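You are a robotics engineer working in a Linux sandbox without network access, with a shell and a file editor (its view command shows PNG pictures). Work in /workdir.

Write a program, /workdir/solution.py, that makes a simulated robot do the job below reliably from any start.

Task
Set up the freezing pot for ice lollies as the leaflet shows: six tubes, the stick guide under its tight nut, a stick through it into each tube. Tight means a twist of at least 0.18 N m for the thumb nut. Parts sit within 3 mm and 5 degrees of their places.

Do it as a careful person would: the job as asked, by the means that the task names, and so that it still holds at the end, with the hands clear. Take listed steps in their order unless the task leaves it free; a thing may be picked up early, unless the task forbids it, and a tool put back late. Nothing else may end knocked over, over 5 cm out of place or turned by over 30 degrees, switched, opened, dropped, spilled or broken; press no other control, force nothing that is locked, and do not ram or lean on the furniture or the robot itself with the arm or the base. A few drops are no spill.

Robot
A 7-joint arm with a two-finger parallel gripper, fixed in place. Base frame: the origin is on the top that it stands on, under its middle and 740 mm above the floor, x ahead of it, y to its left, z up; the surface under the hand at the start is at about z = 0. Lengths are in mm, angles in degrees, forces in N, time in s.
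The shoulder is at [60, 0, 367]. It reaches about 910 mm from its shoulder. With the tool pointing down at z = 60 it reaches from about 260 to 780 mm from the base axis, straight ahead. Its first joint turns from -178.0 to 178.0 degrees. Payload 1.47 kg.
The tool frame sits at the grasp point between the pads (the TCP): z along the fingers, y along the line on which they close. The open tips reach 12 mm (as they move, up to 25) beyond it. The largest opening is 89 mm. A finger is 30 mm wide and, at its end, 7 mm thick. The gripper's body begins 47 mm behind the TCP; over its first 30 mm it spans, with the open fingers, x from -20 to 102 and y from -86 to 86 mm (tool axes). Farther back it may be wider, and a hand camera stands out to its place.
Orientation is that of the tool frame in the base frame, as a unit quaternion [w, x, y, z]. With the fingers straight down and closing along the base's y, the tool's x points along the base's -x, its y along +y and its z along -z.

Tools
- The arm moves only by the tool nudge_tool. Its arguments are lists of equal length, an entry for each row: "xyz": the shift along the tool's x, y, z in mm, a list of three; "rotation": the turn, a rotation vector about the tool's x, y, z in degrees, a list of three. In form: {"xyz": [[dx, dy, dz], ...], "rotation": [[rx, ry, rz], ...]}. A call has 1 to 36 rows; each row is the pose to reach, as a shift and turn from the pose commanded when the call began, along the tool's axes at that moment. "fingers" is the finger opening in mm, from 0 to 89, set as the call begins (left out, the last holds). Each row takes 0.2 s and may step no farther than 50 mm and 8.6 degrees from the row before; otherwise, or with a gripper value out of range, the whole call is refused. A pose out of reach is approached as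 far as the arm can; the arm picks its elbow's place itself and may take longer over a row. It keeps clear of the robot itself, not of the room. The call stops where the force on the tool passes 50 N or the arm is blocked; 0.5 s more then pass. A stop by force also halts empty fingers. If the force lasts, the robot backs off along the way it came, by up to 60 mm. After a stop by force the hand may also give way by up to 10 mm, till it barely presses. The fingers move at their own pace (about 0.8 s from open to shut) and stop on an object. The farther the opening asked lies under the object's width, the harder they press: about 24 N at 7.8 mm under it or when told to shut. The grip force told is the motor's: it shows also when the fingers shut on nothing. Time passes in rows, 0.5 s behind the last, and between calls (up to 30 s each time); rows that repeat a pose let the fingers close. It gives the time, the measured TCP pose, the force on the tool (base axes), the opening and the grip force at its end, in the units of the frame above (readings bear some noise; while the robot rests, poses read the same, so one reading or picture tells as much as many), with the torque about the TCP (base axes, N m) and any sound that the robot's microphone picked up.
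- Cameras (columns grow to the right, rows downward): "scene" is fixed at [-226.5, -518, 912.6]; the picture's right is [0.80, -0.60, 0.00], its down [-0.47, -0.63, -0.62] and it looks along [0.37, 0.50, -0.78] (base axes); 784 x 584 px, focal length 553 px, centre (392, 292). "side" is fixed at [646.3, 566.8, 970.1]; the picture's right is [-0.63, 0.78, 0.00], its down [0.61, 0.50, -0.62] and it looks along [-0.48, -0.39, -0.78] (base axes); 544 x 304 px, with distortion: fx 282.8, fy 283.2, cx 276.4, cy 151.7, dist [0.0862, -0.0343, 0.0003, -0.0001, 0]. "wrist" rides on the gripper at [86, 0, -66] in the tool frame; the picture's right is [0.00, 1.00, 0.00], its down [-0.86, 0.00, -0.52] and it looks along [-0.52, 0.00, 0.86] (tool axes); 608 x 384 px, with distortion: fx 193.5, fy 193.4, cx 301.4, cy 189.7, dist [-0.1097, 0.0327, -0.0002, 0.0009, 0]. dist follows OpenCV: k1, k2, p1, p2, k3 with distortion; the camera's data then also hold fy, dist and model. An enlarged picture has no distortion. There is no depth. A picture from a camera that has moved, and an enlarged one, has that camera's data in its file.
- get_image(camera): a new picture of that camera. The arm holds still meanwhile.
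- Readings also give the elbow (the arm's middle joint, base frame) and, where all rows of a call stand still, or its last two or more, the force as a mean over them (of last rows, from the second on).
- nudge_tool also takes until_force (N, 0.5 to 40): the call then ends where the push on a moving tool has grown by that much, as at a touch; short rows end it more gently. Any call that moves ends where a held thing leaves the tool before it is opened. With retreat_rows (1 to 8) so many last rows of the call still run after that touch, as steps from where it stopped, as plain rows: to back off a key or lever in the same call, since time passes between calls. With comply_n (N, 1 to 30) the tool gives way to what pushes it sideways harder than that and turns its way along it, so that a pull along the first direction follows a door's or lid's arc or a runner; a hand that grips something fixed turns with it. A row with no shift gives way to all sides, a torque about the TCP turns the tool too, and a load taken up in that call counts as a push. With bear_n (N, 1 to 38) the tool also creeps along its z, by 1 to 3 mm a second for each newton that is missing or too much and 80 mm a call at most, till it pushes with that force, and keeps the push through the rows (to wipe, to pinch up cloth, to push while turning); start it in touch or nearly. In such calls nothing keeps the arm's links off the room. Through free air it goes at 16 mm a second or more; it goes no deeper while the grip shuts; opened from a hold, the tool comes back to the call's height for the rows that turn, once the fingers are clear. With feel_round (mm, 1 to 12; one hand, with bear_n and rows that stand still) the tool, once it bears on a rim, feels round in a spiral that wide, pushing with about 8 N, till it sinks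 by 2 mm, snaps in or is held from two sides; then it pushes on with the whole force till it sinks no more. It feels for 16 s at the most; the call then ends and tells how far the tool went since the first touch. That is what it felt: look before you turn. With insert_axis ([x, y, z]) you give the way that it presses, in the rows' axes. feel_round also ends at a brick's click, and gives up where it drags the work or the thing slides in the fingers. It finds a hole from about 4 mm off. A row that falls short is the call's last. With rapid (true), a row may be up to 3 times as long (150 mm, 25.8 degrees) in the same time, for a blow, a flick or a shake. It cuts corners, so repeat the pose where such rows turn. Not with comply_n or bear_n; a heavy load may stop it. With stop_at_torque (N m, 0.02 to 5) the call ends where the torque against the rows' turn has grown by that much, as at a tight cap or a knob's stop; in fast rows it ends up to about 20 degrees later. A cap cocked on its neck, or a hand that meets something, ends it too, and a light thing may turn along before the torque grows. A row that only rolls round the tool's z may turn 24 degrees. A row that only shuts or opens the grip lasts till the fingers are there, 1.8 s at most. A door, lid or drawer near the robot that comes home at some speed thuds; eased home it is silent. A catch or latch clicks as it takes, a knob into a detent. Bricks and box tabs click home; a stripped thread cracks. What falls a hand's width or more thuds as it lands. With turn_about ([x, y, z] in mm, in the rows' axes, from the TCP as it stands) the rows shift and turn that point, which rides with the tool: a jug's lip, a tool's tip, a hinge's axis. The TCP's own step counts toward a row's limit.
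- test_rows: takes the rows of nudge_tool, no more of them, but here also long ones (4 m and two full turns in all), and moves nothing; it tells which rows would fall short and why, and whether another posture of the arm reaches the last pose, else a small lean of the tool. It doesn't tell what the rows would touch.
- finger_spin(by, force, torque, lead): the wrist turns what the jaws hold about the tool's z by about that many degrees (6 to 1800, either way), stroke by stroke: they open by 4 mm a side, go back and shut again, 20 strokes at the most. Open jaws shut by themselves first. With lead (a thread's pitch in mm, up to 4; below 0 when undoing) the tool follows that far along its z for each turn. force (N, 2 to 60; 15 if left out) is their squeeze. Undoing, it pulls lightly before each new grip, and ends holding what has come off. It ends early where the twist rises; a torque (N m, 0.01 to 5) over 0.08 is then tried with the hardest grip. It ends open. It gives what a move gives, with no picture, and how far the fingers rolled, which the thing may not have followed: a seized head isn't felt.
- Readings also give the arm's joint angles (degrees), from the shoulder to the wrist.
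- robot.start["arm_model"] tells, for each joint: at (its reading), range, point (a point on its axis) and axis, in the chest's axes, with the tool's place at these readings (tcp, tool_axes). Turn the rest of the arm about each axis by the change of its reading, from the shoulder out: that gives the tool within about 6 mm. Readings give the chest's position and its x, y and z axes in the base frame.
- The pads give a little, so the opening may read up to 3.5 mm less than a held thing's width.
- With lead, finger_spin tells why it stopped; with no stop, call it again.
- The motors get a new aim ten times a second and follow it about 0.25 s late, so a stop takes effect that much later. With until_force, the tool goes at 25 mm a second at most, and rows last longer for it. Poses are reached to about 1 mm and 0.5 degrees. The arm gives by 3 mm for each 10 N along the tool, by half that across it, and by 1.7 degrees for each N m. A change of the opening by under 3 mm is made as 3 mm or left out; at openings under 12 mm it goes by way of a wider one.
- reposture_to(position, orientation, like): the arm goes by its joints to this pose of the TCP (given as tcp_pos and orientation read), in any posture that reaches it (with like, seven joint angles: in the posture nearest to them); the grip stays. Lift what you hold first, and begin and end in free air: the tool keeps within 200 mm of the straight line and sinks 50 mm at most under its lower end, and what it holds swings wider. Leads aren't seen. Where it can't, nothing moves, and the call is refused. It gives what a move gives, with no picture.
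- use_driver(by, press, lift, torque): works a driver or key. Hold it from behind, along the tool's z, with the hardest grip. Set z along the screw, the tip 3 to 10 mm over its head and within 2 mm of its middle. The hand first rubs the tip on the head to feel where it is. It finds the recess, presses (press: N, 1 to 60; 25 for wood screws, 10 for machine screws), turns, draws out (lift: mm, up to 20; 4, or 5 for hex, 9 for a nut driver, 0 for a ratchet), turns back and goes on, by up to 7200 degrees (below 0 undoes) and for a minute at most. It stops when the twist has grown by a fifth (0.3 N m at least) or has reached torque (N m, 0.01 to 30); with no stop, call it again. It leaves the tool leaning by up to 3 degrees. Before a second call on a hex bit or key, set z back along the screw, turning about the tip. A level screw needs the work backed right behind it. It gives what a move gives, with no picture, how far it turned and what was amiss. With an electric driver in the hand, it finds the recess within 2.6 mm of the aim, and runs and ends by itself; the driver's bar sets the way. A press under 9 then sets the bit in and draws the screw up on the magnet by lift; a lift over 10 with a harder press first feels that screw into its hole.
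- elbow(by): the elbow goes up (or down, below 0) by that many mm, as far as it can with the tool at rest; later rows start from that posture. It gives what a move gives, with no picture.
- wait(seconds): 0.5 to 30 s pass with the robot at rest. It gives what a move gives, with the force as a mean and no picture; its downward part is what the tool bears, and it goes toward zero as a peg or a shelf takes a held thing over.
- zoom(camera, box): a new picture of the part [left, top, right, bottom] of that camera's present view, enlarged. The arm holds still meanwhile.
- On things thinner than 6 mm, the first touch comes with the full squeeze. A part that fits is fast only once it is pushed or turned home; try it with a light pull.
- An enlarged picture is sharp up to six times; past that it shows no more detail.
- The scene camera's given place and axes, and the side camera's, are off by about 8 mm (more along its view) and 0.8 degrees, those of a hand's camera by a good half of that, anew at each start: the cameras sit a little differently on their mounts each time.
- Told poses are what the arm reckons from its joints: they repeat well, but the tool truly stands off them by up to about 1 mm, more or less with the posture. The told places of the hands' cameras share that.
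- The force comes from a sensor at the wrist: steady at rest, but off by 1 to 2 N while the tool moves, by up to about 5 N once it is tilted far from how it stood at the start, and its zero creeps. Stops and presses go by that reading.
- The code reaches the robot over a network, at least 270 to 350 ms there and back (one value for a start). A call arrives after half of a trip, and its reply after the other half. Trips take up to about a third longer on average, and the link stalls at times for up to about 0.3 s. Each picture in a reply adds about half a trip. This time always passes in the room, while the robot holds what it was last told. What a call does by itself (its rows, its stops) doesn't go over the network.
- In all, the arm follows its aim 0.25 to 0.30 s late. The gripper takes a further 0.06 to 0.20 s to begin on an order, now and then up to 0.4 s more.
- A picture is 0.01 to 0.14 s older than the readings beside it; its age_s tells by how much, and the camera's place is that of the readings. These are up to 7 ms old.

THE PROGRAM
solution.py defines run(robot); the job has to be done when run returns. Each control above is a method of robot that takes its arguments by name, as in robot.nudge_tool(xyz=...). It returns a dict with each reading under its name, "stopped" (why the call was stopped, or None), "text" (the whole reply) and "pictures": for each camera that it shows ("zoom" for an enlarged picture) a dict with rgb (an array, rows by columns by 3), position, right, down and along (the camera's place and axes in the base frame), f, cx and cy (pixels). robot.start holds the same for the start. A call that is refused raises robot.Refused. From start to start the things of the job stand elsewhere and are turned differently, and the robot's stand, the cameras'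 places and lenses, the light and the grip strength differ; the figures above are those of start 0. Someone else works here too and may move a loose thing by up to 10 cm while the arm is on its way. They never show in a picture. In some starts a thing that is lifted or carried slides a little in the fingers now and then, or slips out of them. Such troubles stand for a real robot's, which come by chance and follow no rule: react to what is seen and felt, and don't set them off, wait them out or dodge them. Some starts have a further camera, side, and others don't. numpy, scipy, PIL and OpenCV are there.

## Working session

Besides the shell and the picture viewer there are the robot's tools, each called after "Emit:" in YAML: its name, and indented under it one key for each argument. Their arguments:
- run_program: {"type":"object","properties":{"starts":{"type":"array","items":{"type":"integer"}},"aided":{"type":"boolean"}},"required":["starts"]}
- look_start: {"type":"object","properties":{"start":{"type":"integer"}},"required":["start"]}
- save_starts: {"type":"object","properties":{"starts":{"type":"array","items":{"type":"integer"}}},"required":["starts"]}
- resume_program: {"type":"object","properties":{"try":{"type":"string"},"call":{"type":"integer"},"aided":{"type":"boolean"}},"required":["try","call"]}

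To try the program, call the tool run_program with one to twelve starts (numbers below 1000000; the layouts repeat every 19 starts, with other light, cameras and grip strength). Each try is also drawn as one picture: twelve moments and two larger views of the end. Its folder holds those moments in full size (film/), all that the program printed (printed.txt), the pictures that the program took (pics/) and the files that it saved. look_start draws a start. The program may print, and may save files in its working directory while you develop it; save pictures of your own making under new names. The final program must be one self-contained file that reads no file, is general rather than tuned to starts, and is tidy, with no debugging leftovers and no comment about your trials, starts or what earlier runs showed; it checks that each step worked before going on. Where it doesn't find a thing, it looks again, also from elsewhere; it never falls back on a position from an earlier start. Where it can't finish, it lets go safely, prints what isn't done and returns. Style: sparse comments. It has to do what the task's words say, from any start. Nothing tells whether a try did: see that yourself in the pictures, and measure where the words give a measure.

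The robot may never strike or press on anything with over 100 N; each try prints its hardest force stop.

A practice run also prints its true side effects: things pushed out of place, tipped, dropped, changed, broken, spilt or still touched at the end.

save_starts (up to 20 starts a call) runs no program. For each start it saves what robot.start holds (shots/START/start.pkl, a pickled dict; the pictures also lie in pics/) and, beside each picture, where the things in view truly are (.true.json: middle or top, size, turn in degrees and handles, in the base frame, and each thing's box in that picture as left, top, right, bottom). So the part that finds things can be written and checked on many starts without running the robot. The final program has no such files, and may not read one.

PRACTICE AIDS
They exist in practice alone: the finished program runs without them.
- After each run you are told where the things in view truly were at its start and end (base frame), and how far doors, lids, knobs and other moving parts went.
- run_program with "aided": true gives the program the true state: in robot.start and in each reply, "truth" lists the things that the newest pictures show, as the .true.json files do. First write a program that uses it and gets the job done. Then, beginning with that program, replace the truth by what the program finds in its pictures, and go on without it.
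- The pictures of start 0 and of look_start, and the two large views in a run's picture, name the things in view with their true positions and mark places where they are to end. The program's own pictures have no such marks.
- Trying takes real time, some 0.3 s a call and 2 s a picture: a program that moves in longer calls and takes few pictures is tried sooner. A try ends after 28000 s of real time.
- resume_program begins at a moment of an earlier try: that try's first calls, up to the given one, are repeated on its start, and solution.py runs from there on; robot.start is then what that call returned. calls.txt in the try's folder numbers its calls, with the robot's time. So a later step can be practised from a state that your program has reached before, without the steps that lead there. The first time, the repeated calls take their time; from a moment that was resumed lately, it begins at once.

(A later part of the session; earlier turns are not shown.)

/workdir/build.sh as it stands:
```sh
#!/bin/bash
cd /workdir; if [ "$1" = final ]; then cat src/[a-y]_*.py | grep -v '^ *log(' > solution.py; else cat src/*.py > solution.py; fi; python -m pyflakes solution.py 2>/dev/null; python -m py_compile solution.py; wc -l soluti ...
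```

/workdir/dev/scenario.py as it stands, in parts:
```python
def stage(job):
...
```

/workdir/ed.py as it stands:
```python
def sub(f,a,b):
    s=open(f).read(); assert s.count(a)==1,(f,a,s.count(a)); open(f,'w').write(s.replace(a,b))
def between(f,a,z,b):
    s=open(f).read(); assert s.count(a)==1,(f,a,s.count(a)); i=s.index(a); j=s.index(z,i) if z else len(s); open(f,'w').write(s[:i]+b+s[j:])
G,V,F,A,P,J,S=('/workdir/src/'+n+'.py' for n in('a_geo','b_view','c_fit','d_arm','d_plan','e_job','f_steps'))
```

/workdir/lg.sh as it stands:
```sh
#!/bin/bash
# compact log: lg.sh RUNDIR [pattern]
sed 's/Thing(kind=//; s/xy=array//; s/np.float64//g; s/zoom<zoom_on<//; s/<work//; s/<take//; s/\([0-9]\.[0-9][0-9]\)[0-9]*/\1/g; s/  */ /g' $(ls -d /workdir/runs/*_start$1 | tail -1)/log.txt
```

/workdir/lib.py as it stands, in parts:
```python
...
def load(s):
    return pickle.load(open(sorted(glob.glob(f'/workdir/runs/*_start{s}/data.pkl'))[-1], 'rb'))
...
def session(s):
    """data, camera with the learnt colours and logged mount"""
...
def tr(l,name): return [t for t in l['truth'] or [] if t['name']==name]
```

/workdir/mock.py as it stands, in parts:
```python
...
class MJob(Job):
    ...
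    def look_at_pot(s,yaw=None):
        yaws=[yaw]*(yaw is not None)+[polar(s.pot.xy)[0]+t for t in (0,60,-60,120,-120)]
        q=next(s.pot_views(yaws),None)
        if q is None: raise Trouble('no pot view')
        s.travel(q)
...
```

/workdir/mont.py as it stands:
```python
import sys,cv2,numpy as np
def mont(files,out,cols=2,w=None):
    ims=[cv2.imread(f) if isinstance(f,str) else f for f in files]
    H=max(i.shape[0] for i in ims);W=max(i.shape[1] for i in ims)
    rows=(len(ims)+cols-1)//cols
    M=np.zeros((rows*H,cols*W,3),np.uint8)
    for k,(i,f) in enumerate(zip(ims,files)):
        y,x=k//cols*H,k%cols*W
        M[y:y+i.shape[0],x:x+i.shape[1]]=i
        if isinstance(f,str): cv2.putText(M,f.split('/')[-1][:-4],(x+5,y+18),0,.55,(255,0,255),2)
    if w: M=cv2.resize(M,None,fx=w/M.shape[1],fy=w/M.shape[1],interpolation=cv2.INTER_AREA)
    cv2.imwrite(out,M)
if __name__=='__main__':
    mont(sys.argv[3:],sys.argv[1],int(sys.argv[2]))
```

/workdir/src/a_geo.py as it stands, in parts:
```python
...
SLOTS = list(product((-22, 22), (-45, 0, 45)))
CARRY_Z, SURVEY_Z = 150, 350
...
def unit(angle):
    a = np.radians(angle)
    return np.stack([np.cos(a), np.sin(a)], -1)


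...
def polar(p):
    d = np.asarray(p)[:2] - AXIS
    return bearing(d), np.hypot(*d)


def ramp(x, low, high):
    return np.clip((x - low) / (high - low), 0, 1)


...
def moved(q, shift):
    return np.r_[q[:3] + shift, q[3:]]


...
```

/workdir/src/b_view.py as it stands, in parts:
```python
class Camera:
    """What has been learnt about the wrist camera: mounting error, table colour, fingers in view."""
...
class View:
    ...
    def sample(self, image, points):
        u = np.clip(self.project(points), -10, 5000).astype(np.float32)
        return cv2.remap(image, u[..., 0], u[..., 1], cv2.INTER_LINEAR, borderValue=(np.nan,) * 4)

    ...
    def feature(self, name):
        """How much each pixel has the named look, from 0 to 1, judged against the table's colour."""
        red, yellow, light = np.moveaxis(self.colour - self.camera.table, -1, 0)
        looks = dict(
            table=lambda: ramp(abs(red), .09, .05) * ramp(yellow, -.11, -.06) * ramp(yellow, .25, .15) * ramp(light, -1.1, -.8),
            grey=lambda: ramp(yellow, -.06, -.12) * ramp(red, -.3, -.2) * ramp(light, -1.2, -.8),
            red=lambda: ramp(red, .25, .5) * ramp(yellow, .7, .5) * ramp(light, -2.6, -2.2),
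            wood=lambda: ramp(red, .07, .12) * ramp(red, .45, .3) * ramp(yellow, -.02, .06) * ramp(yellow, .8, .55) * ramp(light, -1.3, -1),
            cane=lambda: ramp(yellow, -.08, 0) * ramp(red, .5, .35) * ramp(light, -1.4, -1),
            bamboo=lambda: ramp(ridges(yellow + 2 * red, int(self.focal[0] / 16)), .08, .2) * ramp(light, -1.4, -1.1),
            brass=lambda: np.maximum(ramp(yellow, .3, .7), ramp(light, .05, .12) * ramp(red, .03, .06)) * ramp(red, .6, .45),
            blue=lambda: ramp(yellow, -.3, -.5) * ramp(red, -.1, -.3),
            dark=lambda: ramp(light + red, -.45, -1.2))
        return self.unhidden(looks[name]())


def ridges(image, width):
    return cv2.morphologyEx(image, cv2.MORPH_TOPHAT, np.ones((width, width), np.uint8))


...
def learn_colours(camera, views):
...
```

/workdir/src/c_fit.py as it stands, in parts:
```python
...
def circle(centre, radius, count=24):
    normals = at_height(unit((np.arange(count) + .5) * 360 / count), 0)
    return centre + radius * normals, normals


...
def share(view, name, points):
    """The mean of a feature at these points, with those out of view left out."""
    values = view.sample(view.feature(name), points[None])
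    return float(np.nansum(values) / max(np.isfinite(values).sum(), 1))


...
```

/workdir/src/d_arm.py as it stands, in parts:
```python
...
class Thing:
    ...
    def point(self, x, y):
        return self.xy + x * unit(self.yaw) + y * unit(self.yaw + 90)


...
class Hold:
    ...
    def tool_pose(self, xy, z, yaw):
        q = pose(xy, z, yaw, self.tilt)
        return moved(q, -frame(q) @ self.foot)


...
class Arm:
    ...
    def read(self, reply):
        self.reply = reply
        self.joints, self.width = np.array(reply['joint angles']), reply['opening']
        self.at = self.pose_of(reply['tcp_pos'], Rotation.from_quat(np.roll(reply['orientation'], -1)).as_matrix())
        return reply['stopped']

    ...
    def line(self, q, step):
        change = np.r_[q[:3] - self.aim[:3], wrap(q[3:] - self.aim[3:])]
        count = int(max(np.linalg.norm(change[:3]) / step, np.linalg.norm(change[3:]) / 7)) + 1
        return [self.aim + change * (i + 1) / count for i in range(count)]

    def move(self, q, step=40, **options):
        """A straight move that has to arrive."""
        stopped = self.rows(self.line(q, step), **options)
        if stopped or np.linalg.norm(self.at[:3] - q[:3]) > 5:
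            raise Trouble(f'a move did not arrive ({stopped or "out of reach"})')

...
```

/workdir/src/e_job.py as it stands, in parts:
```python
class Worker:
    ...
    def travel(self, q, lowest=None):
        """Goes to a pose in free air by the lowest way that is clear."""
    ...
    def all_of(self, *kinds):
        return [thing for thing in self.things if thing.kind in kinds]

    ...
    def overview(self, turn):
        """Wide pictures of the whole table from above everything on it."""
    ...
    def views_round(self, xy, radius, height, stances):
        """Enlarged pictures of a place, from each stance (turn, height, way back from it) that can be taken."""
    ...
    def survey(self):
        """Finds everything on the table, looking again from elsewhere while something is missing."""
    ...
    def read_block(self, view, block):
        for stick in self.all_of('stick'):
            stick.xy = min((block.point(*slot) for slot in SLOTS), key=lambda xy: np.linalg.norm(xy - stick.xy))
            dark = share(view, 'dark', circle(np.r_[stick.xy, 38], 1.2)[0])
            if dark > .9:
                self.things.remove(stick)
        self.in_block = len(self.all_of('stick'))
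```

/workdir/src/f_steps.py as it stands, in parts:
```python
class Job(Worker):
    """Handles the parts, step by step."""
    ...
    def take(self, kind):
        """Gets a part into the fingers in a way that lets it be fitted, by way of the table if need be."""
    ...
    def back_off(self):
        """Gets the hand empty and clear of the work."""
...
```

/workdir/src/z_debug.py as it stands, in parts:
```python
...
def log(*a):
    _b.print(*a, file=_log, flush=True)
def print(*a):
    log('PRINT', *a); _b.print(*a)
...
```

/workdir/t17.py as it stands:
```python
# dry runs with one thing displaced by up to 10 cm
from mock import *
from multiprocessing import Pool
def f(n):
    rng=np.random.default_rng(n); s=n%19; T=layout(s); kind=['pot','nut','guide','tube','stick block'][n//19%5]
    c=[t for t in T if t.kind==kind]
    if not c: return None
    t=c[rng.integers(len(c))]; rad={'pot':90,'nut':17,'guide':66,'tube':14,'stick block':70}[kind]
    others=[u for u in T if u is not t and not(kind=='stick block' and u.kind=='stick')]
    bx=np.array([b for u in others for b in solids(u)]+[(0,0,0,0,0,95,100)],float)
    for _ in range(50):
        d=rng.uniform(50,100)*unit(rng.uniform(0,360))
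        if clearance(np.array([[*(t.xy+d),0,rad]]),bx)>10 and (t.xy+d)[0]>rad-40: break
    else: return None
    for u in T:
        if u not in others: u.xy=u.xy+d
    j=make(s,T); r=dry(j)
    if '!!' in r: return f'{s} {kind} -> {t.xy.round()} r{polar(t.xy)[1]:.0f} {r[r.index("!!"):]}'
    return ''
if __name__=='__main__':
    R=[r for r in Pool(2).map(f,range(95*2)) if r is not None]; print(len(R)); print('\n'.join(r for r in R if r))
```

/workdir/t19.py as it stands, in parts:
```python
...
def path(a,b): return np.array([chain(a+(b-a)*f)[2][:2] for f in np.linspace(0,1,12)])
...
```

View /tmp/a.png

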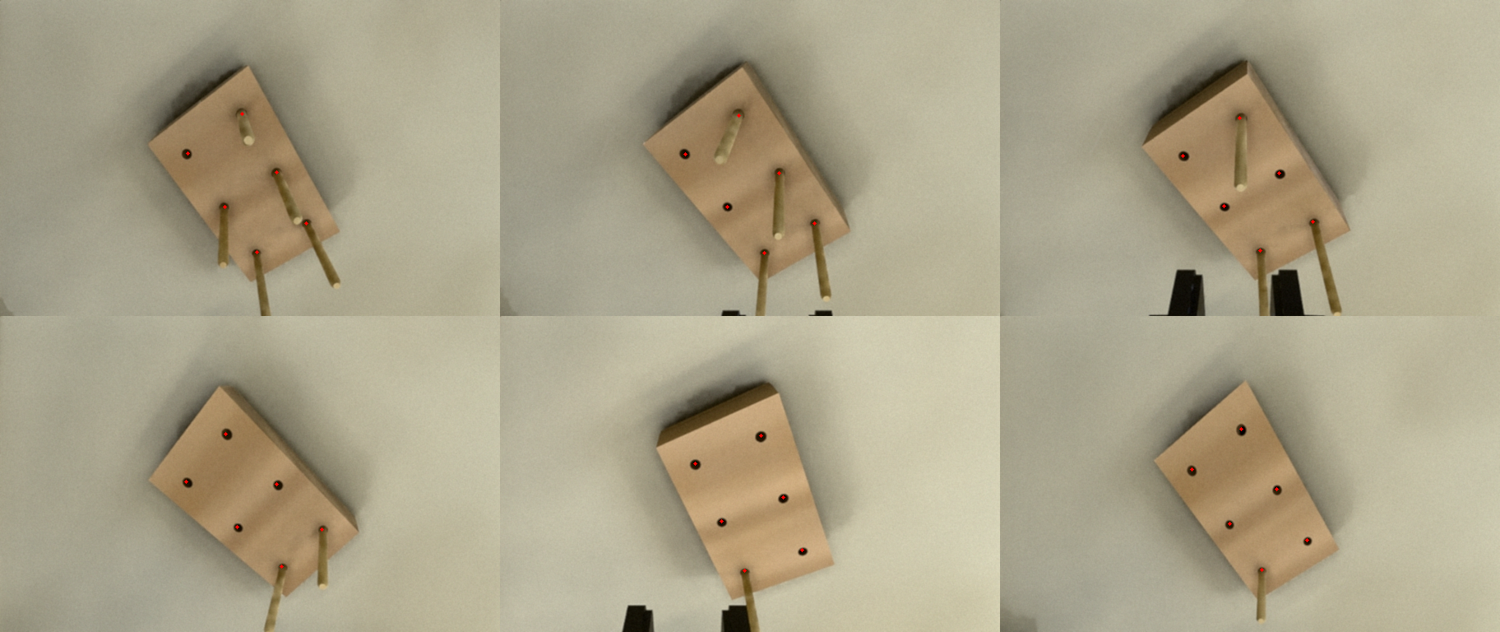

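```bash
cd /workdir && cat > t46.py <<'E'
from lib import *
import re,os
from multiprocessing import Pool
def f(d):
    try:
        D=pickle.load(open(d+'/data.pkl','rb')); txt=open(d+'/log.txt').read()
        cam=Camera(); learn_colours(cam,[View(l['pic'],cam,True) for l in D['log'] if l['tag'].startswith('picture<overview')][:8])
        cam.mount=np.array(re.findall(r'^mount \[(.*?)\]',txt,re.M)[0].split(),float)
    except Exception as e: return []
    out=[]
    for m in re.finditer(r"^#\d+ pic(\d+) (\S+).*\nclose Thing\(kind='stick block'.*-> \[(.*?)\] ([-0-9.]+)",txt,re.M):
        i=int(m[1]); b=Thing('stick block',np.array(m[3].split(),float),float(m[4]))
        v=View(D['log'][i]['pic'],cam)
        for k,s in enumerate(SLOTS):
            p=b.point(*s)
            c=lambda r:np.nanmean(v.sample(v.colour,circle(np.r_[p,38],r)[0][None])[0],0)-cam.table
            dark=share(v,'dark',circle(np.r_[p,38],1.2)[0])
            shaft=share(v,'bamboo',np.array([[*p,z] for z in range(60,120)]))
            out.append((os.path.basename(d),i,k,dark,c(1.2)[2],c(9)[2],shaft,c(1.2)[0],c(1.2)[1]))
    return out
if __name__=='__main__':
    ds=[d for d in sorted(glob.glob('/workdir/runs/*_start*')) if int(os.path.basename(d)[:3])>=20]
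    R=sum(Pool(2).map(f,ds),[]); pickle.dump(R,open('/tmp/slots.pkl','wb')); print(len(R))
    a=np.array([r[3:] for r in R])
    print('light',*zip(*[x.round(1).tolist() for x in np.histogram(a[:,1],np.arange(-3.4,.3,.2))[::-1]]))
    print('rel',*zip(*[x.round(1).tolist() for x in np.histogram(a[:,1]-a[:,2],np.arange(-3,.3,.15))[::-1]]))
    print('dark',np.histogram(a[:,0],np.arange(0,1.06,.05))[0])
E
OMP_NUM_THREADS=1 timeout 560 python t46.py
```

```text
1536
light (-3.4, 0) (-3.2, 1) (-3.0, 1) (-2.8, 14) (-2.6, 61) (-2.4, 139) (-2.2, 165) (-2.0, 151) (-1.8, 80) (-1.6, 13) (-1.4, 105) (-1.2, 253) (-1.0, 246) (-0.8, 145) (-0.6, 101) (-0.4, 40) (-0.2, 14) (0.0, 7)
rel (-3.0, 0) (-2.8, 2) (-2.7, 3) (-2.6, 21) (-2.4, 54) (-2.3, 79) (-2.1, 98) (-2.0, 90) (-1.8, 90) (-1.7, 96) (-1.5, 71) (-1.4, 13) (-1.2, 20) (-1.1, 121) (-0.9, 154) (-0.8, 145) (-0.6, 151) (-0.5, 135) (-0.3, 97) (-0.2, 50) (-0.0, 29)
dark [170  53  47  56  62  49  59  63  70  56  67  39  46  36  28  13  12  12  28 212 358]
```

```bash
cd /workdir && cat > t47.py <<'E'
import pickle,numpy as np,cv2
R=pickle.load(open('/tmp/slots.pkl','rb')); a=np.array([r[3:] for r in R])
# label by persistence: a slot is a stick if any later look has a clearly light foot
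from collections import defaultdict
by=defaultdict(list)
for r in R: by[r[0],r[2]].append(r)
im=np.full((500,1500,3),255,np.uint8)
for r in a:
    col=(0,0,255) if r[3]>.5 else (255,0,0)
    cv2.circle(im,(int((r[1]+3.2)*150),int(480-r[3]*450)),2,col,-1)
    cv2.circle(im,(500+int((r[1]-r[2]+3)*150),int(480-r[3]*450)),2,col,-1)
    cv2.circle(im,(1000+int((r[1]+3.2)*150),int(250-r[5]*300)),2,col,-1)
for x in (int(1.7*150),500+int(1.73*150),1000+int(1.7*150)): cv2.line(im,(x,0),(x,500),(0,0,0))
cv2.imwrite('/tmp/a.png',im)
for r in R:
    if -1.62<r[4]<-1.36: print(r[:3],np.round(r[3:],2))
E
python t47.py
```

```text
('021_start100', 82, 4) [ 0.79 -1.37 -0.35  1.    0.32  1.19]
('021_start100', 82, 5) [ 0.84 -1.4  -0.24  1.    0.32  1.14]
('021_start77', 81, 1) [ 0.98 -1.56 -0.23  0.08  0.32  1.23]
('021_start82', 57, 0) [ 0.98 -1.62 -0.34  0.    0.31  1.18]
('026_start102', 84, 4) [ 0.84 -1.41 -0.34  1.    0.33  1.29]
('026_start103', 133, 4) [ 0.81 -1.56 -0.14  0.02  0.33  0.71]
('031_start142', 50, 4) [ 0.85 -1.41 -0.4   1.    0.31  1.26]
('031_start145', 55, 3) [ 0.91 -1.49 -0.29  0.01  0.31  1.1 ]
('031_start145', 67, 0) [ 0.92 -1.55 -0.2   0.    0.33  1.13]
('031_start145', 67, 1) [ 0.95 -1.58 -0.14  0.33  0.32  1.14]
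('031_start145', 67, 3) [ 0.87 -1.48 -0.25  0.09  0.32  1.12]
('031_start146', 114, 5) [ 0.81 -1.38 -0.23  1.    0.32  1.22]
('031_start149', 64, 5) [ 0.82 -1.37 -0.39  1.    0.3   1.39]
('031_start151', 69, 2) [ 0.64 -1.58 -0.06  0.04  0.34  0.17]
('035_start165', 59, 5) [ 0.72 -1.57 -0.08  0.01  0.32  0.48]
('036_start175', 107, 2) [ 0.9  -1.47 -0.29  1.    0.32  1.18]
('036_start175', 115, 1) [ 0.81 -1.37 -0.4   1.    0.3   1.26]
('036_start178', 62, 5) [ 0.91 -1.44 -0.37  1.    0.31  1.1 ]
('036_start181', 68, 0) [ 0.97 -1.53 -0.26  0.    0.31  1.1 ]
```

View /tmp/a.png

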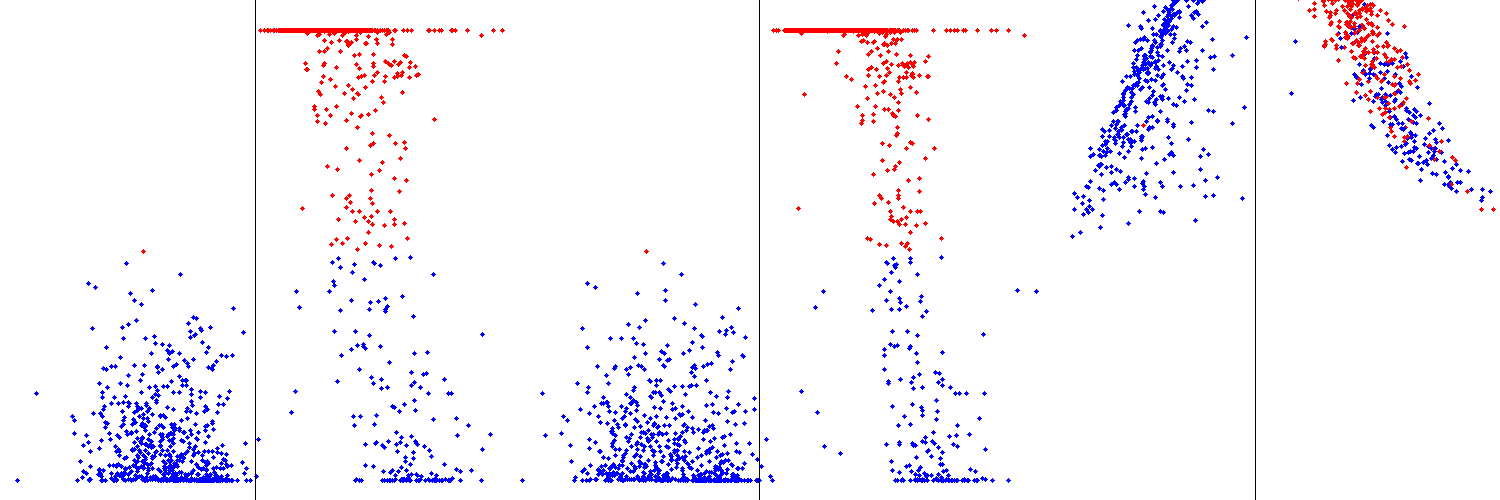

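```bash
cd /workdir && python - <<'E'
import pickle,numpy as np
R=pickle.load(open('/tmp/slots.pkl','rb'))
for r in R:
    if r[4]>-1.45 and r[6]<.7 and r[3]>.6: print('?',r[:3],np.round(r[3:],2))
    if r[4]<-1.5 and (r[3]<.85 or r[6]>.45): print('hole',r[:3],np.round(r[3:],2))
from ed import *
sub(J,'''            if dark > .9:
''','''            shaft = share(view, 'bamboo', np.array([[*stick.xy, z] for z in range(60, 120)]))
            if dark > .8 and shaft < .6:
''')
E
```

```text
hole ('021_start80', 63, 4) [ 1.   -2.36 -0.45  0.48  0.47  0.58]
? ('021_start90', 95, 4) [ 0.65 -1.23 -0.24  0.2   0.27  0.69]
? ('025_start105', 70, 2) [ 0.63 -1.23 -0.38  0.42  0.3   1.33]
hole ('025_start105', 74, 5) [ 0.78 -1.91 -0.04  0.27  0.44  0.22]
hole ('025_start106', 51, 5) [ 0.84 -2.13 -0.09  0.14  0.49  0.13]
hole ('026_start103', 133, 4) [ 0.81 -1.56 -0.14  0.02  0.33  0.71]
hole ('026_start99', 114, 5) [ 1.   -2.   -0.21  0.46  0.4   0.67]
hole ('031_start151', 65, 5) [ 0.83 -1.81 -0.09  0.25  0.42  0.32]
hole ('031_start151', 69, 2) [ 0.64 -1.58 -0.06  0.04  0.34  0.17]
hole ('031_start151', 69, 5) [ 0.78 -1.83 -0.07  0.08  0.42  0.18]
hole ('031_start151', 73, 2) [ 0.74 -1.78 -0.1   0.05  0.42  0.18]
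hole ('031_start151', 73, 5) [ 0.79 -1.83 -0.05  0.16  0.43  0.23]
hole ('035_start155', 62, 5) [ 0.77 -1.86 -0.    0.2   0.46  0.27]
hole ('035_start165', 59, 5) [ 0.72 -1.57 -0.08  0.01  0.32  0.48]
hole ('035_start165', 63, 5) [ 0.74 -1.65 -0.11  0.28  0.34  0.42]
hole ('036_start175', 111, 5) [ 1.   -2.24 -0.22  0.51  0.45  0.41]
? ('036_start181', 60, 2) [ 0.64 -1.2  -0.31  0.38  0.28  1.24]
hole ('036_start182', 51, 5) [ 0.73 -1.75 -0.07  0.07  0.4   0.24]
hole ('036_start182', 63, 2) [ 0.81 -1.84 -0.12  0.02  0.39  0.34]
hole ('036_start182', 63, 5) [ 0.83 -1.87 -0.16  0.34  0.38  0.31]
```

```bash
cd /workdir && python - <<'E'
from ed import *
sub(J,'''            dark = share(view, 'dark', circle(np.r_[stick.xy, 38], 1.2)[0])
''','''            hole = share(view, 'black', circle(np.r_[stick.xy, 38], 1.2)[0])
''')
sub(J,"if dark > .8 and shaft < .6:","if hole > .5 and shaft < .6:")
sub(V,"            dark=lambda: ramp(light + red, -.45, -1.2))","            dark=lambda: ramp(light + red, -.45, -1.2),\n            black=lambda: ramp(light, -1.2, -1.5))")
E
cp -r src src_v036; cat dev/drops.py dev/scenario.py; (OMP_NUM_THREADS=1 nice python t17.py > /tmp/t17.out 2>&1 &) ; grep -n "get_image" runs/036_start175/calls.txt | sed -n '40,48p'; grep -n "get_image" runs/036_start178/calls.txt | tail -18 | head -3
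```

```text
class Job(Job):
    rng = None
    def drop(s, where):
        log('STAGED drop', s.hold.kind, where, s.arm.at.round())
        s.arm.grip(min(89, s.arm.width + 12)); s.arm.rows([s.arm.aim] * 3); s.hold = None; s.mode = None
        raise Trouble('staged drop')
    def pick(s, thing, options=grasps):
        if s.rng is None:
            s.rng = np.random.default_rng(int(s.robot.start['tcp_pos'][0] * 10)); s.left = dict(DROPS)
        super().pick(thing, options); s.mode = None; grasp = True
        if grasp:
            kind = s.hold.kind.split()[-1]
            if s.left.get(kind, 0) > 0 and s.rng.random() < dict(stick=.5, tube=.4).get(kind, 1):
                s.left[kind] -= 1
                s.mode = s.rng.choice(['lift', 'transit', 'pot', 'hover'], p=[.55, .2, .15, .1])
                if s.mode == 'lift':
                    s.arm.move(moved(s.arm.aim, -s.rng.uniform(0, 45) * UP), 15); s.drop('lift')
        return grasp
    mode = None
    def travel(s, q, lowest=None):
        if s.hold and s.mode == 'transit':
            super().travel(np.r_[s.arm.at[:2] + (q[:2] - s.arm.at[:2]) * s.rng.uniform(.2, .8), max(q[2], s.arm.at[2]), q[3:]], lowest); s.drop('transit')
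        super().travel(q, lowest)
        if s.hold and s.mode == 'pot': s.drop('pot')
        if s.hold and s.mode == 'hover': s.mode = 'pot'


def stage(job):
    rng = np.random.default_rng(int(job.pot.xy[0]) + int(job.robot.start['tcp_pos'][0]))
    arm = job.arm
    def edge_spots(block, hx, hy):
        for side in range(4):
            n = block.yaw + 90 * side; d, l = (hx, hy) if side % 2 == 0 else (hy, hx)
            for a in np.linspace(-l + 25, l - 25, 3):
                yield block.xy + d * unit(n) + a * unit(n + 90), n
    tb, sb = job.all_of('tube block')[0], job.all_of('stick block')[0]
    ring = [(job.pot.xy + 90 * unit(a), a) for a in range(0, 360, 20)]
    plans = dict(
        block=[(p + 38 * unit(n), 0, n + 180 + rng.uniform(-25, 25)) for p, n in edge_spots(tb, 85, 56)],
        pot=[(p + 42 * unit(n), 0, n + 180 + rng.uniform(-10, 10)) for p, n in ring],
        along=[(p + 22 * unit(n) + 35 * unit(n + t), 0, n - t * 1.08) for p, n in edge_spots(tb, 85, 56) for t in (90, -90)],
        onblock=[(tb.point(s * 40, 0), 32, tb.yaw + 180 * (s > 0)) for s in (1, -1)],
        onpot=[(job.pot.xy + 66 * unit(job.pot.yaw + 30 + a), 58, job.pot.yaw + 30 + a + t) for a in range(0, 360, 60) for t in (130, -130)])
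    used = []
    for name in SCENARIO:
        tube = next(t for t in job.all_of('tube') if (g := job.plan(t)) and g.pose[4] == 0)
        job.pick(tube); hold = job.hold; boxes = job.boxes()
        for i in rng.permutation(len(plans[name])):
            xy, z, heading = plans[name][i]
            if any(np.linalg.norm(xy - u) < 110 for u in used) or (z == 0 and clearance(np.array([[*xy, 0, 14]]), boxes) < 4): continue
            ways = [(Hold('tube', hold.foot, t), heading + 180 * (t > 0)) for t in (27, -27)]
            ways = [(h, y) for h, y in ways if merit(h.tool_pose(xy, z + 6, y), 40, boxes) is not None]
            if ways:
                h, y = ways[0]; used.append(xy)
                job.travel(h.tool_pose(xy, z + 110, y)); arm.move(h.tool_pose(xy, z + 25, y), 20); arm.feel(h.tool_pose(xy, z + 3, y), 2, 2)
                log('STAGED', name, xy, heading)
                job.things.append(Thing('propped tube', xy + 30 * unit(heading), heading)); job.let_go()
                break
        else:
            job.put_down()


def _run(robot):
    job = Job(robot)
    job.survey()
    try: stage(job)
    except Trouble as e: print(e)
    job.left_to_do = lambda: [(job.fit_tube, 'tube')] * (6 - len(job.tubes))
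    job.work()
    print('tubes', job.tubes)
468:468 876.9 s get_image
654:654 1267.9 s get_image
657:657 1271.7 s get_image
660:660 1275.3 s get_image
662:662 1278.1 s get_image
665:665 1282.7 s get_image
668:668 1287.1 s get_image
671:671 1290.7 s get_image
673:673 1294.1 s get_image
121:121 219.8 s get_image
123:123 223.3 s get_image
455:455 914.3 s get_image
```

```bash
cd /workdir && ./lg.sh 175 | grep -A75 "^#650 " | grep -v "overview" | cut -c1-160 | head -32; ./lg.sh 147 | grep -A75 "^#398 " | grep "^close\|PRINT" | cut -c1-160 | head -5; python - <<'E'
import pickle,glob
D=pickle.load(open(sorted(glob.glob('/workdir/runs/025_start128/data.pkl'))[-1],'rb'))
print([t for t in D['truth'] if 'bamboo' in t['name']][-3:])
E
```

```text
#650 1258s swing<travel<look_at_pot<insert<fit_stick [300.9,134.9,271.1,28.9,-0.2,-0.7] F[0.9,0.1,0.6] T0.0 w0.0 [30,-36,0,158,-1,58,1] the held thing left the 
PRINT Trouble: the held thing left the tool; the commanded pose is now the measured one

#651 1260s grip<back_off [301.4,134.1,271.2,28.7,-0.1,-0.8] F[0.8,0.4,0.7] T0.0 w12.8 [29,-36,0,158,-1,58,1] 
#652 1261s back_off [301.4,134.1,271.2,28.7,-0.1,-0.8] F[0.6,0.3,0.7] T0.0 w12.8 [29,-36,0,158,-1,58,1] 
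#653 1263s back_off [348.7,160.2,270.9,28.7,-0.1,-0.8] F[0.6,0.3,0.6] T0.01 w12.8 [29,-23,0,149,-1,54,1] 
wall 'wall', ([798.55, 6.34]), yaw=(270.45), z=0.0, slope=0.0, doubtful=False)
#677 1301s swing<travel<look_at_pot<survey [219.3,288.5,281.9,99.1,4.9,-3.6] F[0.8,0.3,0.3] T0.01 w88.7 [59,-30,2,154,1,50,-39] 
#678 1302s swing<travel<look_at_pot<survey [320.7,141.4,219.7,104.5,0.3,0.2] F[0.6,0.4,0.5] T0.0 w88.7 [29,-25,-1,160,0,45,-76] 
#679 pic124 look_at_pot<survey []
covered 'pot', ([308.06, 196.46]), yaw=(-11.17), z=0.0, slope=0.0, doubtful=False) 0.74 1.0 0.0 [0. 0. 0. 1. 1. 1.]
#680 1311s grip<hover<pick<raise_up [320.9,142.0,220.1,104.5,0.1,0.1] F[0.6,0.2,0.6] T0.01 w28.1 [29,-25,-1,160,0,45,-76] 
#681 1313s swing<travel<hover<pick<raise_up [457.5,31.7,175.2,49.7,0.0,0.1] F[0.7,0.4,0.6] T0.0 w28.1 [12,2,-8,143,1,35,-46] 
#682 1314s swing<travel<hover<pick<raise_up [457.7,32.1,126.2,49.8,-0.1,0.0] F[0.6,0.5,0.6] T0.0 w28.1 [4,10,0,144,0,26,-45] 
#683 pic125 look_at<hover<pick []
close 'fallen stick', ([458., 32.]), yaw=(49.78), z=0.0, slope=0.0, doubtful=False) -> [457.83 30.83] 51.3 1.0 1.0
#684 1317s move<pick<raise_up [457.6,31.0,126.5,51.1,-0.0,0.0] F[0.9,0.5,0.6] T0.0 w28.1 [4,10,0,144,0,26,-46] 
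#685 1319s move<pick<raise_up [457.9,31.2,50.6,51.1,-0.0,0.0] F[1.1,0.4,0.6] T-0.01 w28.1 [4,24,0,142,-1,13,-46] 
#686 1324s feel<pick<raise_up [458.8,30.9,25.1,51.3,-0.0,0.0] F[0.7,0.6,0.8] T-0.01 w28.1 [4,29,0,141,-1,10,-46] stopped in row 19: the force on the tool change
#687 1326s grip<pick<raise_up [458.6,30.8,25.2,51.3,-0.0,0.0] F[0.6,0.2,0.8] T0.0 w6.0 [4,29,0,141,-1,10,-46] 
#688 1328s move<pick<raise_up [457.5,30.9,124.8,51.4,-0.0,0.0] F[0.8,0.1,0.2] T0.01 w6.0 [3,10,1,144,0,26,-46] 
#689 1330s swing<travel<put_down<raise_up [457.4,31.2,175.1,51.4,-0.0,0.0] F[0.6,0.3,0.5] T0.0 w6.0 [3,2,2,143,0,35,-47] 
#690 1332s swing<travel<put_down<raise_up [511.2,-164.1,175.1,-20.0,-0.0,0.2] F[0.8,0.2,0.8] T-0.01 w6.0 [-20,15,0,125,0,40,0] 
#691 1333s swing<travel<put_down<raise_up [511.1,-164.0,125.3,-20.1,-0.1,-0.1] F[0.5,0.4,0.3] T0.0 w6.0 [-19,21,-1,126,0,32,0] 
#692 1335s move<put_down<raise_up [511.0,-163.9,45.6,-20.1,0.0,-0.1] F[0.6,0.4,0.7] T0.0 w6.0 [-19,34,-1,125,0,22,0] 
#693 1339s feel<put_down<raise_up [511.4,-163.9,25.0,-20.1,0.0,-0.1] F[0.9,0.2,0.8] T-0.01 w6.0 [-19,37,0,124,0,19,0] stopped in row 12: the force on the tool c
#694 1340s grip<let_go<put_down<raise_up [511.5,-164.0,25.3,-20.1,0.0,-0.1] F[0.9,-0.2,1.3] T-0.01 w18.9 [-19,37,0,124,0,19,0] 
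#695 1342s move<let_go<put_down<raise_up [510.6,-163.9,125.0,-20.1,0.0,-0.1] F[0.7,0.4,0.5] T0.0 w18.9 [-19,21,-1,126,0,32,0] 
#696 1344s swing<travel<hover<pick<raise_up [512.5,-165.7,83.1,-20.0,25.1,-0.1] F[1.4,0.4,1.9] T-0.06 w18.9 [-20,28,0,144,1,-17,0] 
#697 1346s swing<travel<hover<pick<raise_up [461.8,-146.5,129.3,-20.3,50.1,0.2] F[0.9,-0.1,1.5] T-0.03 w18.9 [-20,34,0,162,0,-66,0] 
#698 pic126 look_at<hover<pick []
close 'fallen stick', ([ 511.05, -164.17]), yaw=(-20.0), z=0.0, slope=0.0, doubtful=False) -> [ 510. -162.92] 159.9 1.0 0.99
[{'name': 'bamboo stick', 'centre': [393.0, 424.0, 3.0], 'size': [6.0, 6.0, 120.0], 'yaw': -39.0, 'tilt': 90, 'foot_top_z': [-1.0, 7.0]}, {'name': 'bamboo stick', 'centre': [392.0, 426.0, 3.0], 'size': [6.0, 6.0, 120.0], 'yaw': -38.0, 'tilt': 90, 'foot_top_z': [-1.0, 7.0]}, {'name': 'bamboo stick', 'centre': [393.0, 427.0, 3.0], 'size': [6.0, 6.0, 120.0], 'yaw': -38.0, 'tilt': 90, 'foot_top_z': [-1.0, 7.0]}]
```

```bash
cd /workdir && cat > t48.py <<'E'
from lib import *
from PIL import Image
rows=[]
for s,idx in ((178,(62,81)),(181,(56,76))):
    D,cam=session(s)
    for i in idx:
        i=min(i,len(D['log'])-1)
        v=View(D['log'][i]['pic'],cam)
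        red,yellow,light=np.moveaxis(v.colour-cam.table,-1,0)
        g=lambda a:np.dstack([np.clip(a,0,1)*255]*3).astype(np.uint8)
        w=int(v.focal[0]/16)
        cand=ramp(ridges(yellow,w),.08,.2)*ramp(red,.45,.35)*ramp(light,-1.6,-1.3)*ramp(yellow,0,.1)
        rows.append(np.hstack([v.rgb.astype(np.uint8),g(yellow),g(v.feature('bamboo')),g(cand)]))
Image.fromarray(np.vstack(rows)).resize((1600,1010)).save('/tmp/a.png')
E
python t48.py
```

```text
(no output)
```

View /tmp/a.png

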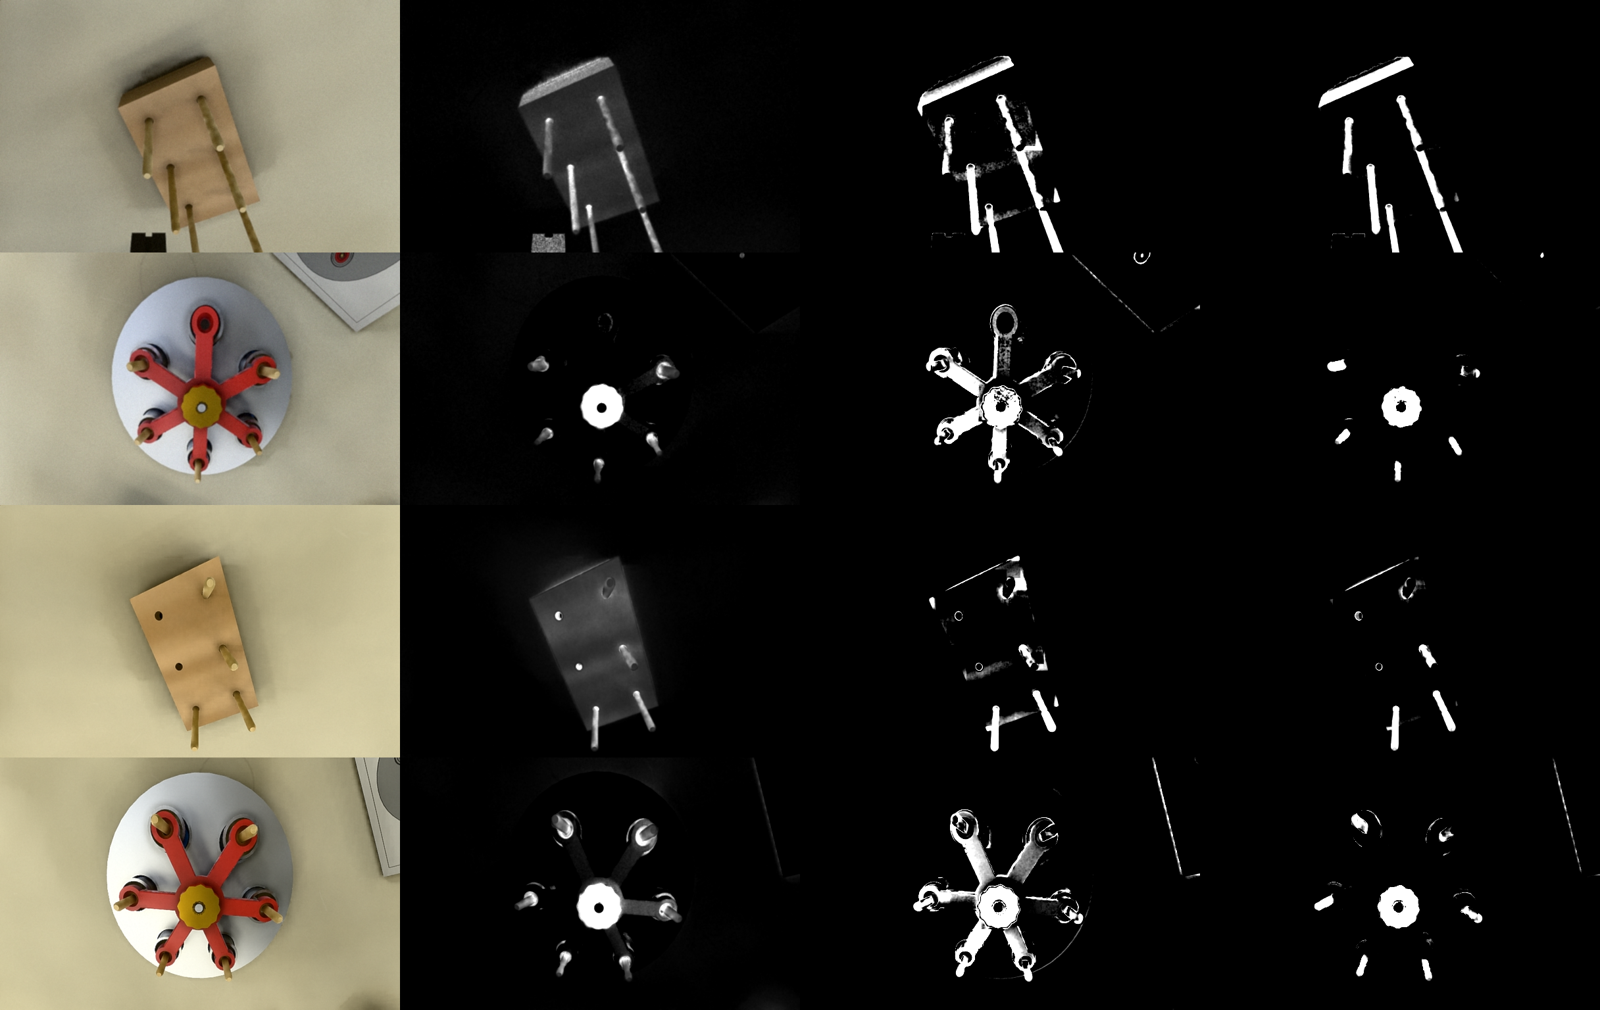

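```bash
cd /workdir && cat > dev/resume.py <<'E'


def resumed(robot, mount, **state):
    robot.start = robot.get_image(camera='wrist')
    job = Job(robot)
    job.calibrated, job.camera.mount = True, np.array(mount)
    job.__dict__.update(state)
    return job
E
cat > dev/stickdrops.py <<'E'


def _run(robot):
    job = resumed(robot, MOUNT, tubes=set(range(6)), guide_on=True, nut_on=True, tight=True)
    arm, rng = job.arm, np.random.default_rng(SEED)
    job.back_off(); job.survey()
    block = job.all_of('stick block')[0]
    for n in range(6):
        try:
            job.take('stick')
        except Trouble as e:
            print(e); job.back_off(); continue
        if n % 2 == 0:
            arm.move(moved(arm.aim, np.r_[rng.normal(0, 1.5, 2), -rng.uniform(10, 60)]), 15)
            arm.rows(arm.line(moved(arm.aim, np.r_[rng.normal(0, 6, 2), 30]), 15), fingers=20)
            at = block.xy
        else:
            job.look_at_pot(polar(job.pot.xy)[0])
            job.travel(job.hold.tool_pose(job.pot.xy + rng.uniform(20, 80) * unit(rng.uniform(0, 360)), CARRY_Z, arm.at[3]))
            arm.rows(arm.line(moved(arm.aim, np.r_[rng.normal(0, 10, 2), 0]), 15), fingers=20)
            at = job.pot.xy
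        job.hold = None
        arm.rows([arm.aim] * 6)
        log('STAGED', n)
        job.views_round(at, 150, 40, [(turn, 260, 20) for turn in (-120, -40, 40, 120)])
    job.overview(0)
E
for s in 172 181 178; do grep "^mount" runs/036_start$s/log.txt; grep -B1 -m1 "^#.*hover<pick<take<insert$\|XXXX" runs/036_start$s/log.txt; grep -A6 "^nut height" runs/036_start$s/log.txt | grep "pic" | cut -c1-60; done
```

```text
mount [-7.01  7.05 -7.65 -0.12 -0.35  0.38] [1. 1. 1. 1. 1.] [0.29 0.53]
#267 pic46 zoom<zoom_on<look_at_pot<tighten_nut<work []
#268 539s swing<travel<hover<pick<take [447.6,120.4,227.2,14
#269 540s swing<travel<hover<pick<take [330.0,232.5,227.2,39
mount [ 1.71 -1.1   0.97  0.41 -0.29 -0.15] [0.99 1.   1.   1.   1.  ] [0.19 0.13]
#286 pic47 zoom<zoom_on<look_at_pot<tighten_nut<work []
#287 574s swing<travel<hover<pick<take [433.3,-114.2,224.4,-
#288 576s swing<travel<hover<pick<take [341.6,-245.8,226.8,-
mount [  0.52  -1.03 -11.37  -0.54  -0.23   0.08] [1. 1. 1. 1. 1.] [0.24 0.26]
#348 pic61 zoom<zoom_on<look_at_pot<tighten_nut<work []
#349 708s swing<travel<hover<pick<take [369.5,-11.1,226.2,-1
#350 710s swing<travel<hover<pick<take [332.3,-205.6,227.5,-
```

```bash
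cd /workdir && cat > stage.sh <<'E'
#!/bin/bash
# stage.sh START SEED addon
cd /workdir; ./build.sh >/dev/null
m=$(grep -m1 "^mount" runs/036_start$1/log.txt | sed -E 's/^mount \[ *([^]]*)\].*/\1/; s/ +$//; s/ +/, /g')
{ echo "MOUNT, SEED = [$m], $2"; cat dev/resume.py dev/$3.py; } >> solution.py; python -m py_compile solution.py; grep "^MOUNT" solution.py
E
chmod +x stage.sh; ./stage.sh 172 1 stickdrops
```

```text
MOUNT, SEED = [-7.01, 7.05, -7.65, -0.12, -0.35, 0.38], 1
```

Emit:
resume_program:
  try: "036_start172"
  call: 267
  aided: true

```text
start 172: the program ran to its end; ended at 536 s after 1 calls; force stops 0; side effects: none; picture: runs/037_start172/film.png
truly, at the start (base frame, mm): freezing pot middle [569.0, -61.0, 56.0], turned 34.0 degrees; lolly tube middle [462.0, -281.0, 38.0], turned -55.0 degrees; lolly tube middle [588.0, -251.0, 38.0], turned 42.0 degrees; lolly tube middle [670.0, -355.0, 38.0], turned 167.0 degrees; lolly tube middle [777.0, -46.0, 38.0], turned 4.0 degrees; lolly tube middle [527.0, -228.0, 38.0], turned 85.0 degrees; lolly tube middle [681.0, -162.0, 38.0], turned 156.0 degrees; stick guide middle [388.0, 27.0, 6.0], turned 130.0 degrees; bamboo stick middle [345.0, 321.0, 68.0], turned 166.0 degrees; bamboo stick middle [303.0, 332.0, 68.0], turned 166.0 degrees; bamboo stick middle [335.0, 277.0, 68.0], turned 166.0 degrees; bamboo stick middle [292.0, 288.0, 68.0], turned 166.0 degrees; bamboo stick middle [324.0, 234.0, 68.0], turned 166.0 degrees; bamboo stick middle [281.0, 244.0, 68.0], turned 166.0 degrees; thumb nut middle [451.0, -156.0, 7.0], turned -172.0 degrees; leaflet middle [245.0, -328.0, 133.0], turned 141.0 degrees
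truly, at the end (base frame, mm): freezing pot middle [569.0, -62.0, 56.0], turned 34.0 degrees; lolly tube middle [616.0, -31.0, 46.0], turned -32.0 degrees; lolly tube middle [565.0, -6.0, 46.0], turned 14.0 degrees; lolly tube middle [620.0, -86.0, 46.0], turned -170.0 degrees; lolly tube middle [573.0, -118.0, 46.0], turned 48.0 degrees; lolly tube middle [523.0, -93.0, 46.0], turned 98.0 degrees; lolly tube middle [519.0, -38.0, 46.0], turned 159.0 degrees; stick guide middle [569.0, -62.0, 91.0], turned 94.0 degrees; bamboo stick middle [345.0, 321.0, 68.0], turned 166.0 degrees; bamboo stick middle [303.0, 332.0, 68.0], turned 166.0 degrees; bamboo stick middle [335.0, 277.0, 68.0], turned 166.0 degrees; bamboo stick middle [292.0, 288.0, 68.0], turned 166.0 degrees; bamboo stick middle [324.0, 234.0, 68.0], turned 166.0 degrees; bamboo stick middle [281.0, 244.0, 68.0], turned 166.0 degrees; thumb nut middle [569.0, -62.0, 104.0], turned -74.0 degrees; leaflet middle [245.0, -328.0, 133.0], turned 141.0 degrees
CRASH  "solution.py", line 719, in read
    self.joints, self.width = np.array(reply['joint angles']), reply['opening']
                                       ~~~~~^^^^^^^^^^^^^^^^
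KeyError: 'joint angles'
```

```bash
cd /workdir && sed -i "s/robot.start = robot.get_image(camera='wrist')/robot.start = {**robot.wait(seconds=.5), 'pictures': robot.get_image(camera='wrist')['pictures']}/" dev/resume.py && ./stage.sh 172 1 stickdrops; cat /tmp/t17.out
```

```text
MOUNT, SEED = [-7.01, 7.05, -7.65, -0.12, -0.35, 0.38], 1
164
4 pot -> [211. 189.] r242 !! the hand cannot bring a tube to its place
14 pot -> [201. 150.] r206 !! the hand cannot bring a tube to its place
2 nut -> [ 112. -104.] r116 !! no nut was found that the hand can get at
17 nut -> [125.  -6.] r65 !! no nut was found that the hand can get at
5 pot -> [241. -16.] r182 !! the hand cannot bring a guide to its place
15 pot -> [173. 177.] r210 !! the hand cannot bring a tube to its place
8 nut -> [ 97. 193.] r196 !! no nut was found that the hand can get at
17 nut -> [106. -90.] r101 !! no nut was found that the hand can get at
7 tube -> [141. 214.] r229 !! no tube was found that the hand can get at
```

Emit:
resume_program:
  try: "036_start172"
  call: 267
  aided: true

```text
start 172: the program ran to its end; ended at 839 s after 175 calls; force stops 0; side effects: none; picture: runs/038_start172/film.png
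truly, at the start (base frame, mm): freezing pot middle [569.0, -61.0, 56.0], turned 34.0 degrees; lolly tube middle [462.0, -281.0, 38.0], turned -55.0 degrees; lolly tube middle [588.0, -251.0, 38.0], turned 42.0 degrees; lolly tube middle [670.0, -355.0, 38.0], turned 167.0 degrees; lolly tube middle [777.0, -46.0, 38.0], turned 4.0 degrees; lolly tube middle [527.0, -228.0, 38.0], turned 85.0 degrees; lolly tube middle [681.0, -162.0, 38.0], turned 156.0 degrees; stick guide middle [388.0, 27.0, 6.0], turned 130.0 degrees; bamboo stick middle [345.0, 321.0, 68.0], turned 166.0 degrees; bamboo stick middle [303.0, 332.0, 68.0], turned 166.0 degrees; bamboo stick middle [335.0, 277.0, 68.0], turned 166.0 degrees; bamboo stick middle [292.0, 288.0, 68.0], turned 166.0 degrees; bamboo stick middle [324.0, 234.0, 68.0], turned 166.0 degrees; bamboo stick middle [281.0, 244.0, 68.0], turned 166.0 degrees; thumb nut middle [451.0, -156.0, 7.0], turned -172.0 degrees; leaflet middle [245.0, -328.0, 133.0], turned 141.0 degrees
truly, at the end (base frame, mm): freezing pot middle [569.0, -62.0, 56.0], turned 34.0 degrees; lolly tube middle [616.0, -31.0, 46.0], turned -32.0 degrees; lolly tube middle [565.0, -6.0, 46.0], turned 14.0 degrees; lolly tube middle [620.0, -86.0, 46.0], turned -170.0 degrees; lolly tube middle [573.0, -118.0, 46.0], turned 47.0 degrees; lolly tube middle [523.0, -93.0, 46.0], turned 98.0 degrees; lolly tube middle [519.0, -38.0, 46.0], turned 159.0 degrees; stick guide middle [569.0, -62.0, 91.0], turned 94.0 degrees; bamboo stick middle [520.0, -65.0, 59.0], turned 145.0 degrees; bamboo stick middle [796.0, -170.0, 3.0], turned -62.0 degrees; bamboo stick middle [622.0, -203.0, 3.0], turned -165.0 degrees; bamboo stick middle [292.0, 287.0, 68.0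], turned 153.0 degrees; bamboo stick middle [326.0, 234.0, 68.0], turned 177.0 degrees; bamboo stick middle [283.0, 245.0, 68.0], turned 138.0 degrees; thumb nut middle [569.0, -62.0, 104.0], turned -74.0 degrees; leaflet middle [245.0, -328.0, 133.0], turned 141.0 degrees
```

```bash
cd /workdir && cat > t49.py <<'E'
from lib import *
from PIL import Image
D=pickle.load(open(sys.argv[1]+'/data.pkl','rb'))
L=[l for l in D['log'] if 'views_round' in l['tag']]
print(len(L))
for l in L[::4]: print([(t['centre'],t['yaw'],t['tilt']) for t in tr(l,'bamboo stick') if t['tilt']>3])
Image.fromarray(np.vstack([np.hstack([l['pic']['rgb'] for l in L[i:i+4]]) for i in (0,len(L)-4)])).resize((1824,576)).save('/tmp/a.png')
E
python t49.py runs/038_start172
```

```text
24
[]
[([622.0, -203.0, 3.0], -165.0, 90)]
[([622.0, -203.0, 3.0], -165.0, 90)]
[([520.0, -65.0, 59.0], 145.0, 90), ([622.0, -203.0, 3.0], -165.0, 90)]
[([520.0, -65.0, 59.0], 145.0, 90), ([622.0, -203.0, 3.0], -165.0, 90)]
[([520.0, -65.0, 59.0], 145.0, 90), ([796.0, -170.0, 3.0], -62.0, 90), ([622.0, -203.0, 3.0], -165.0, 90)]
```

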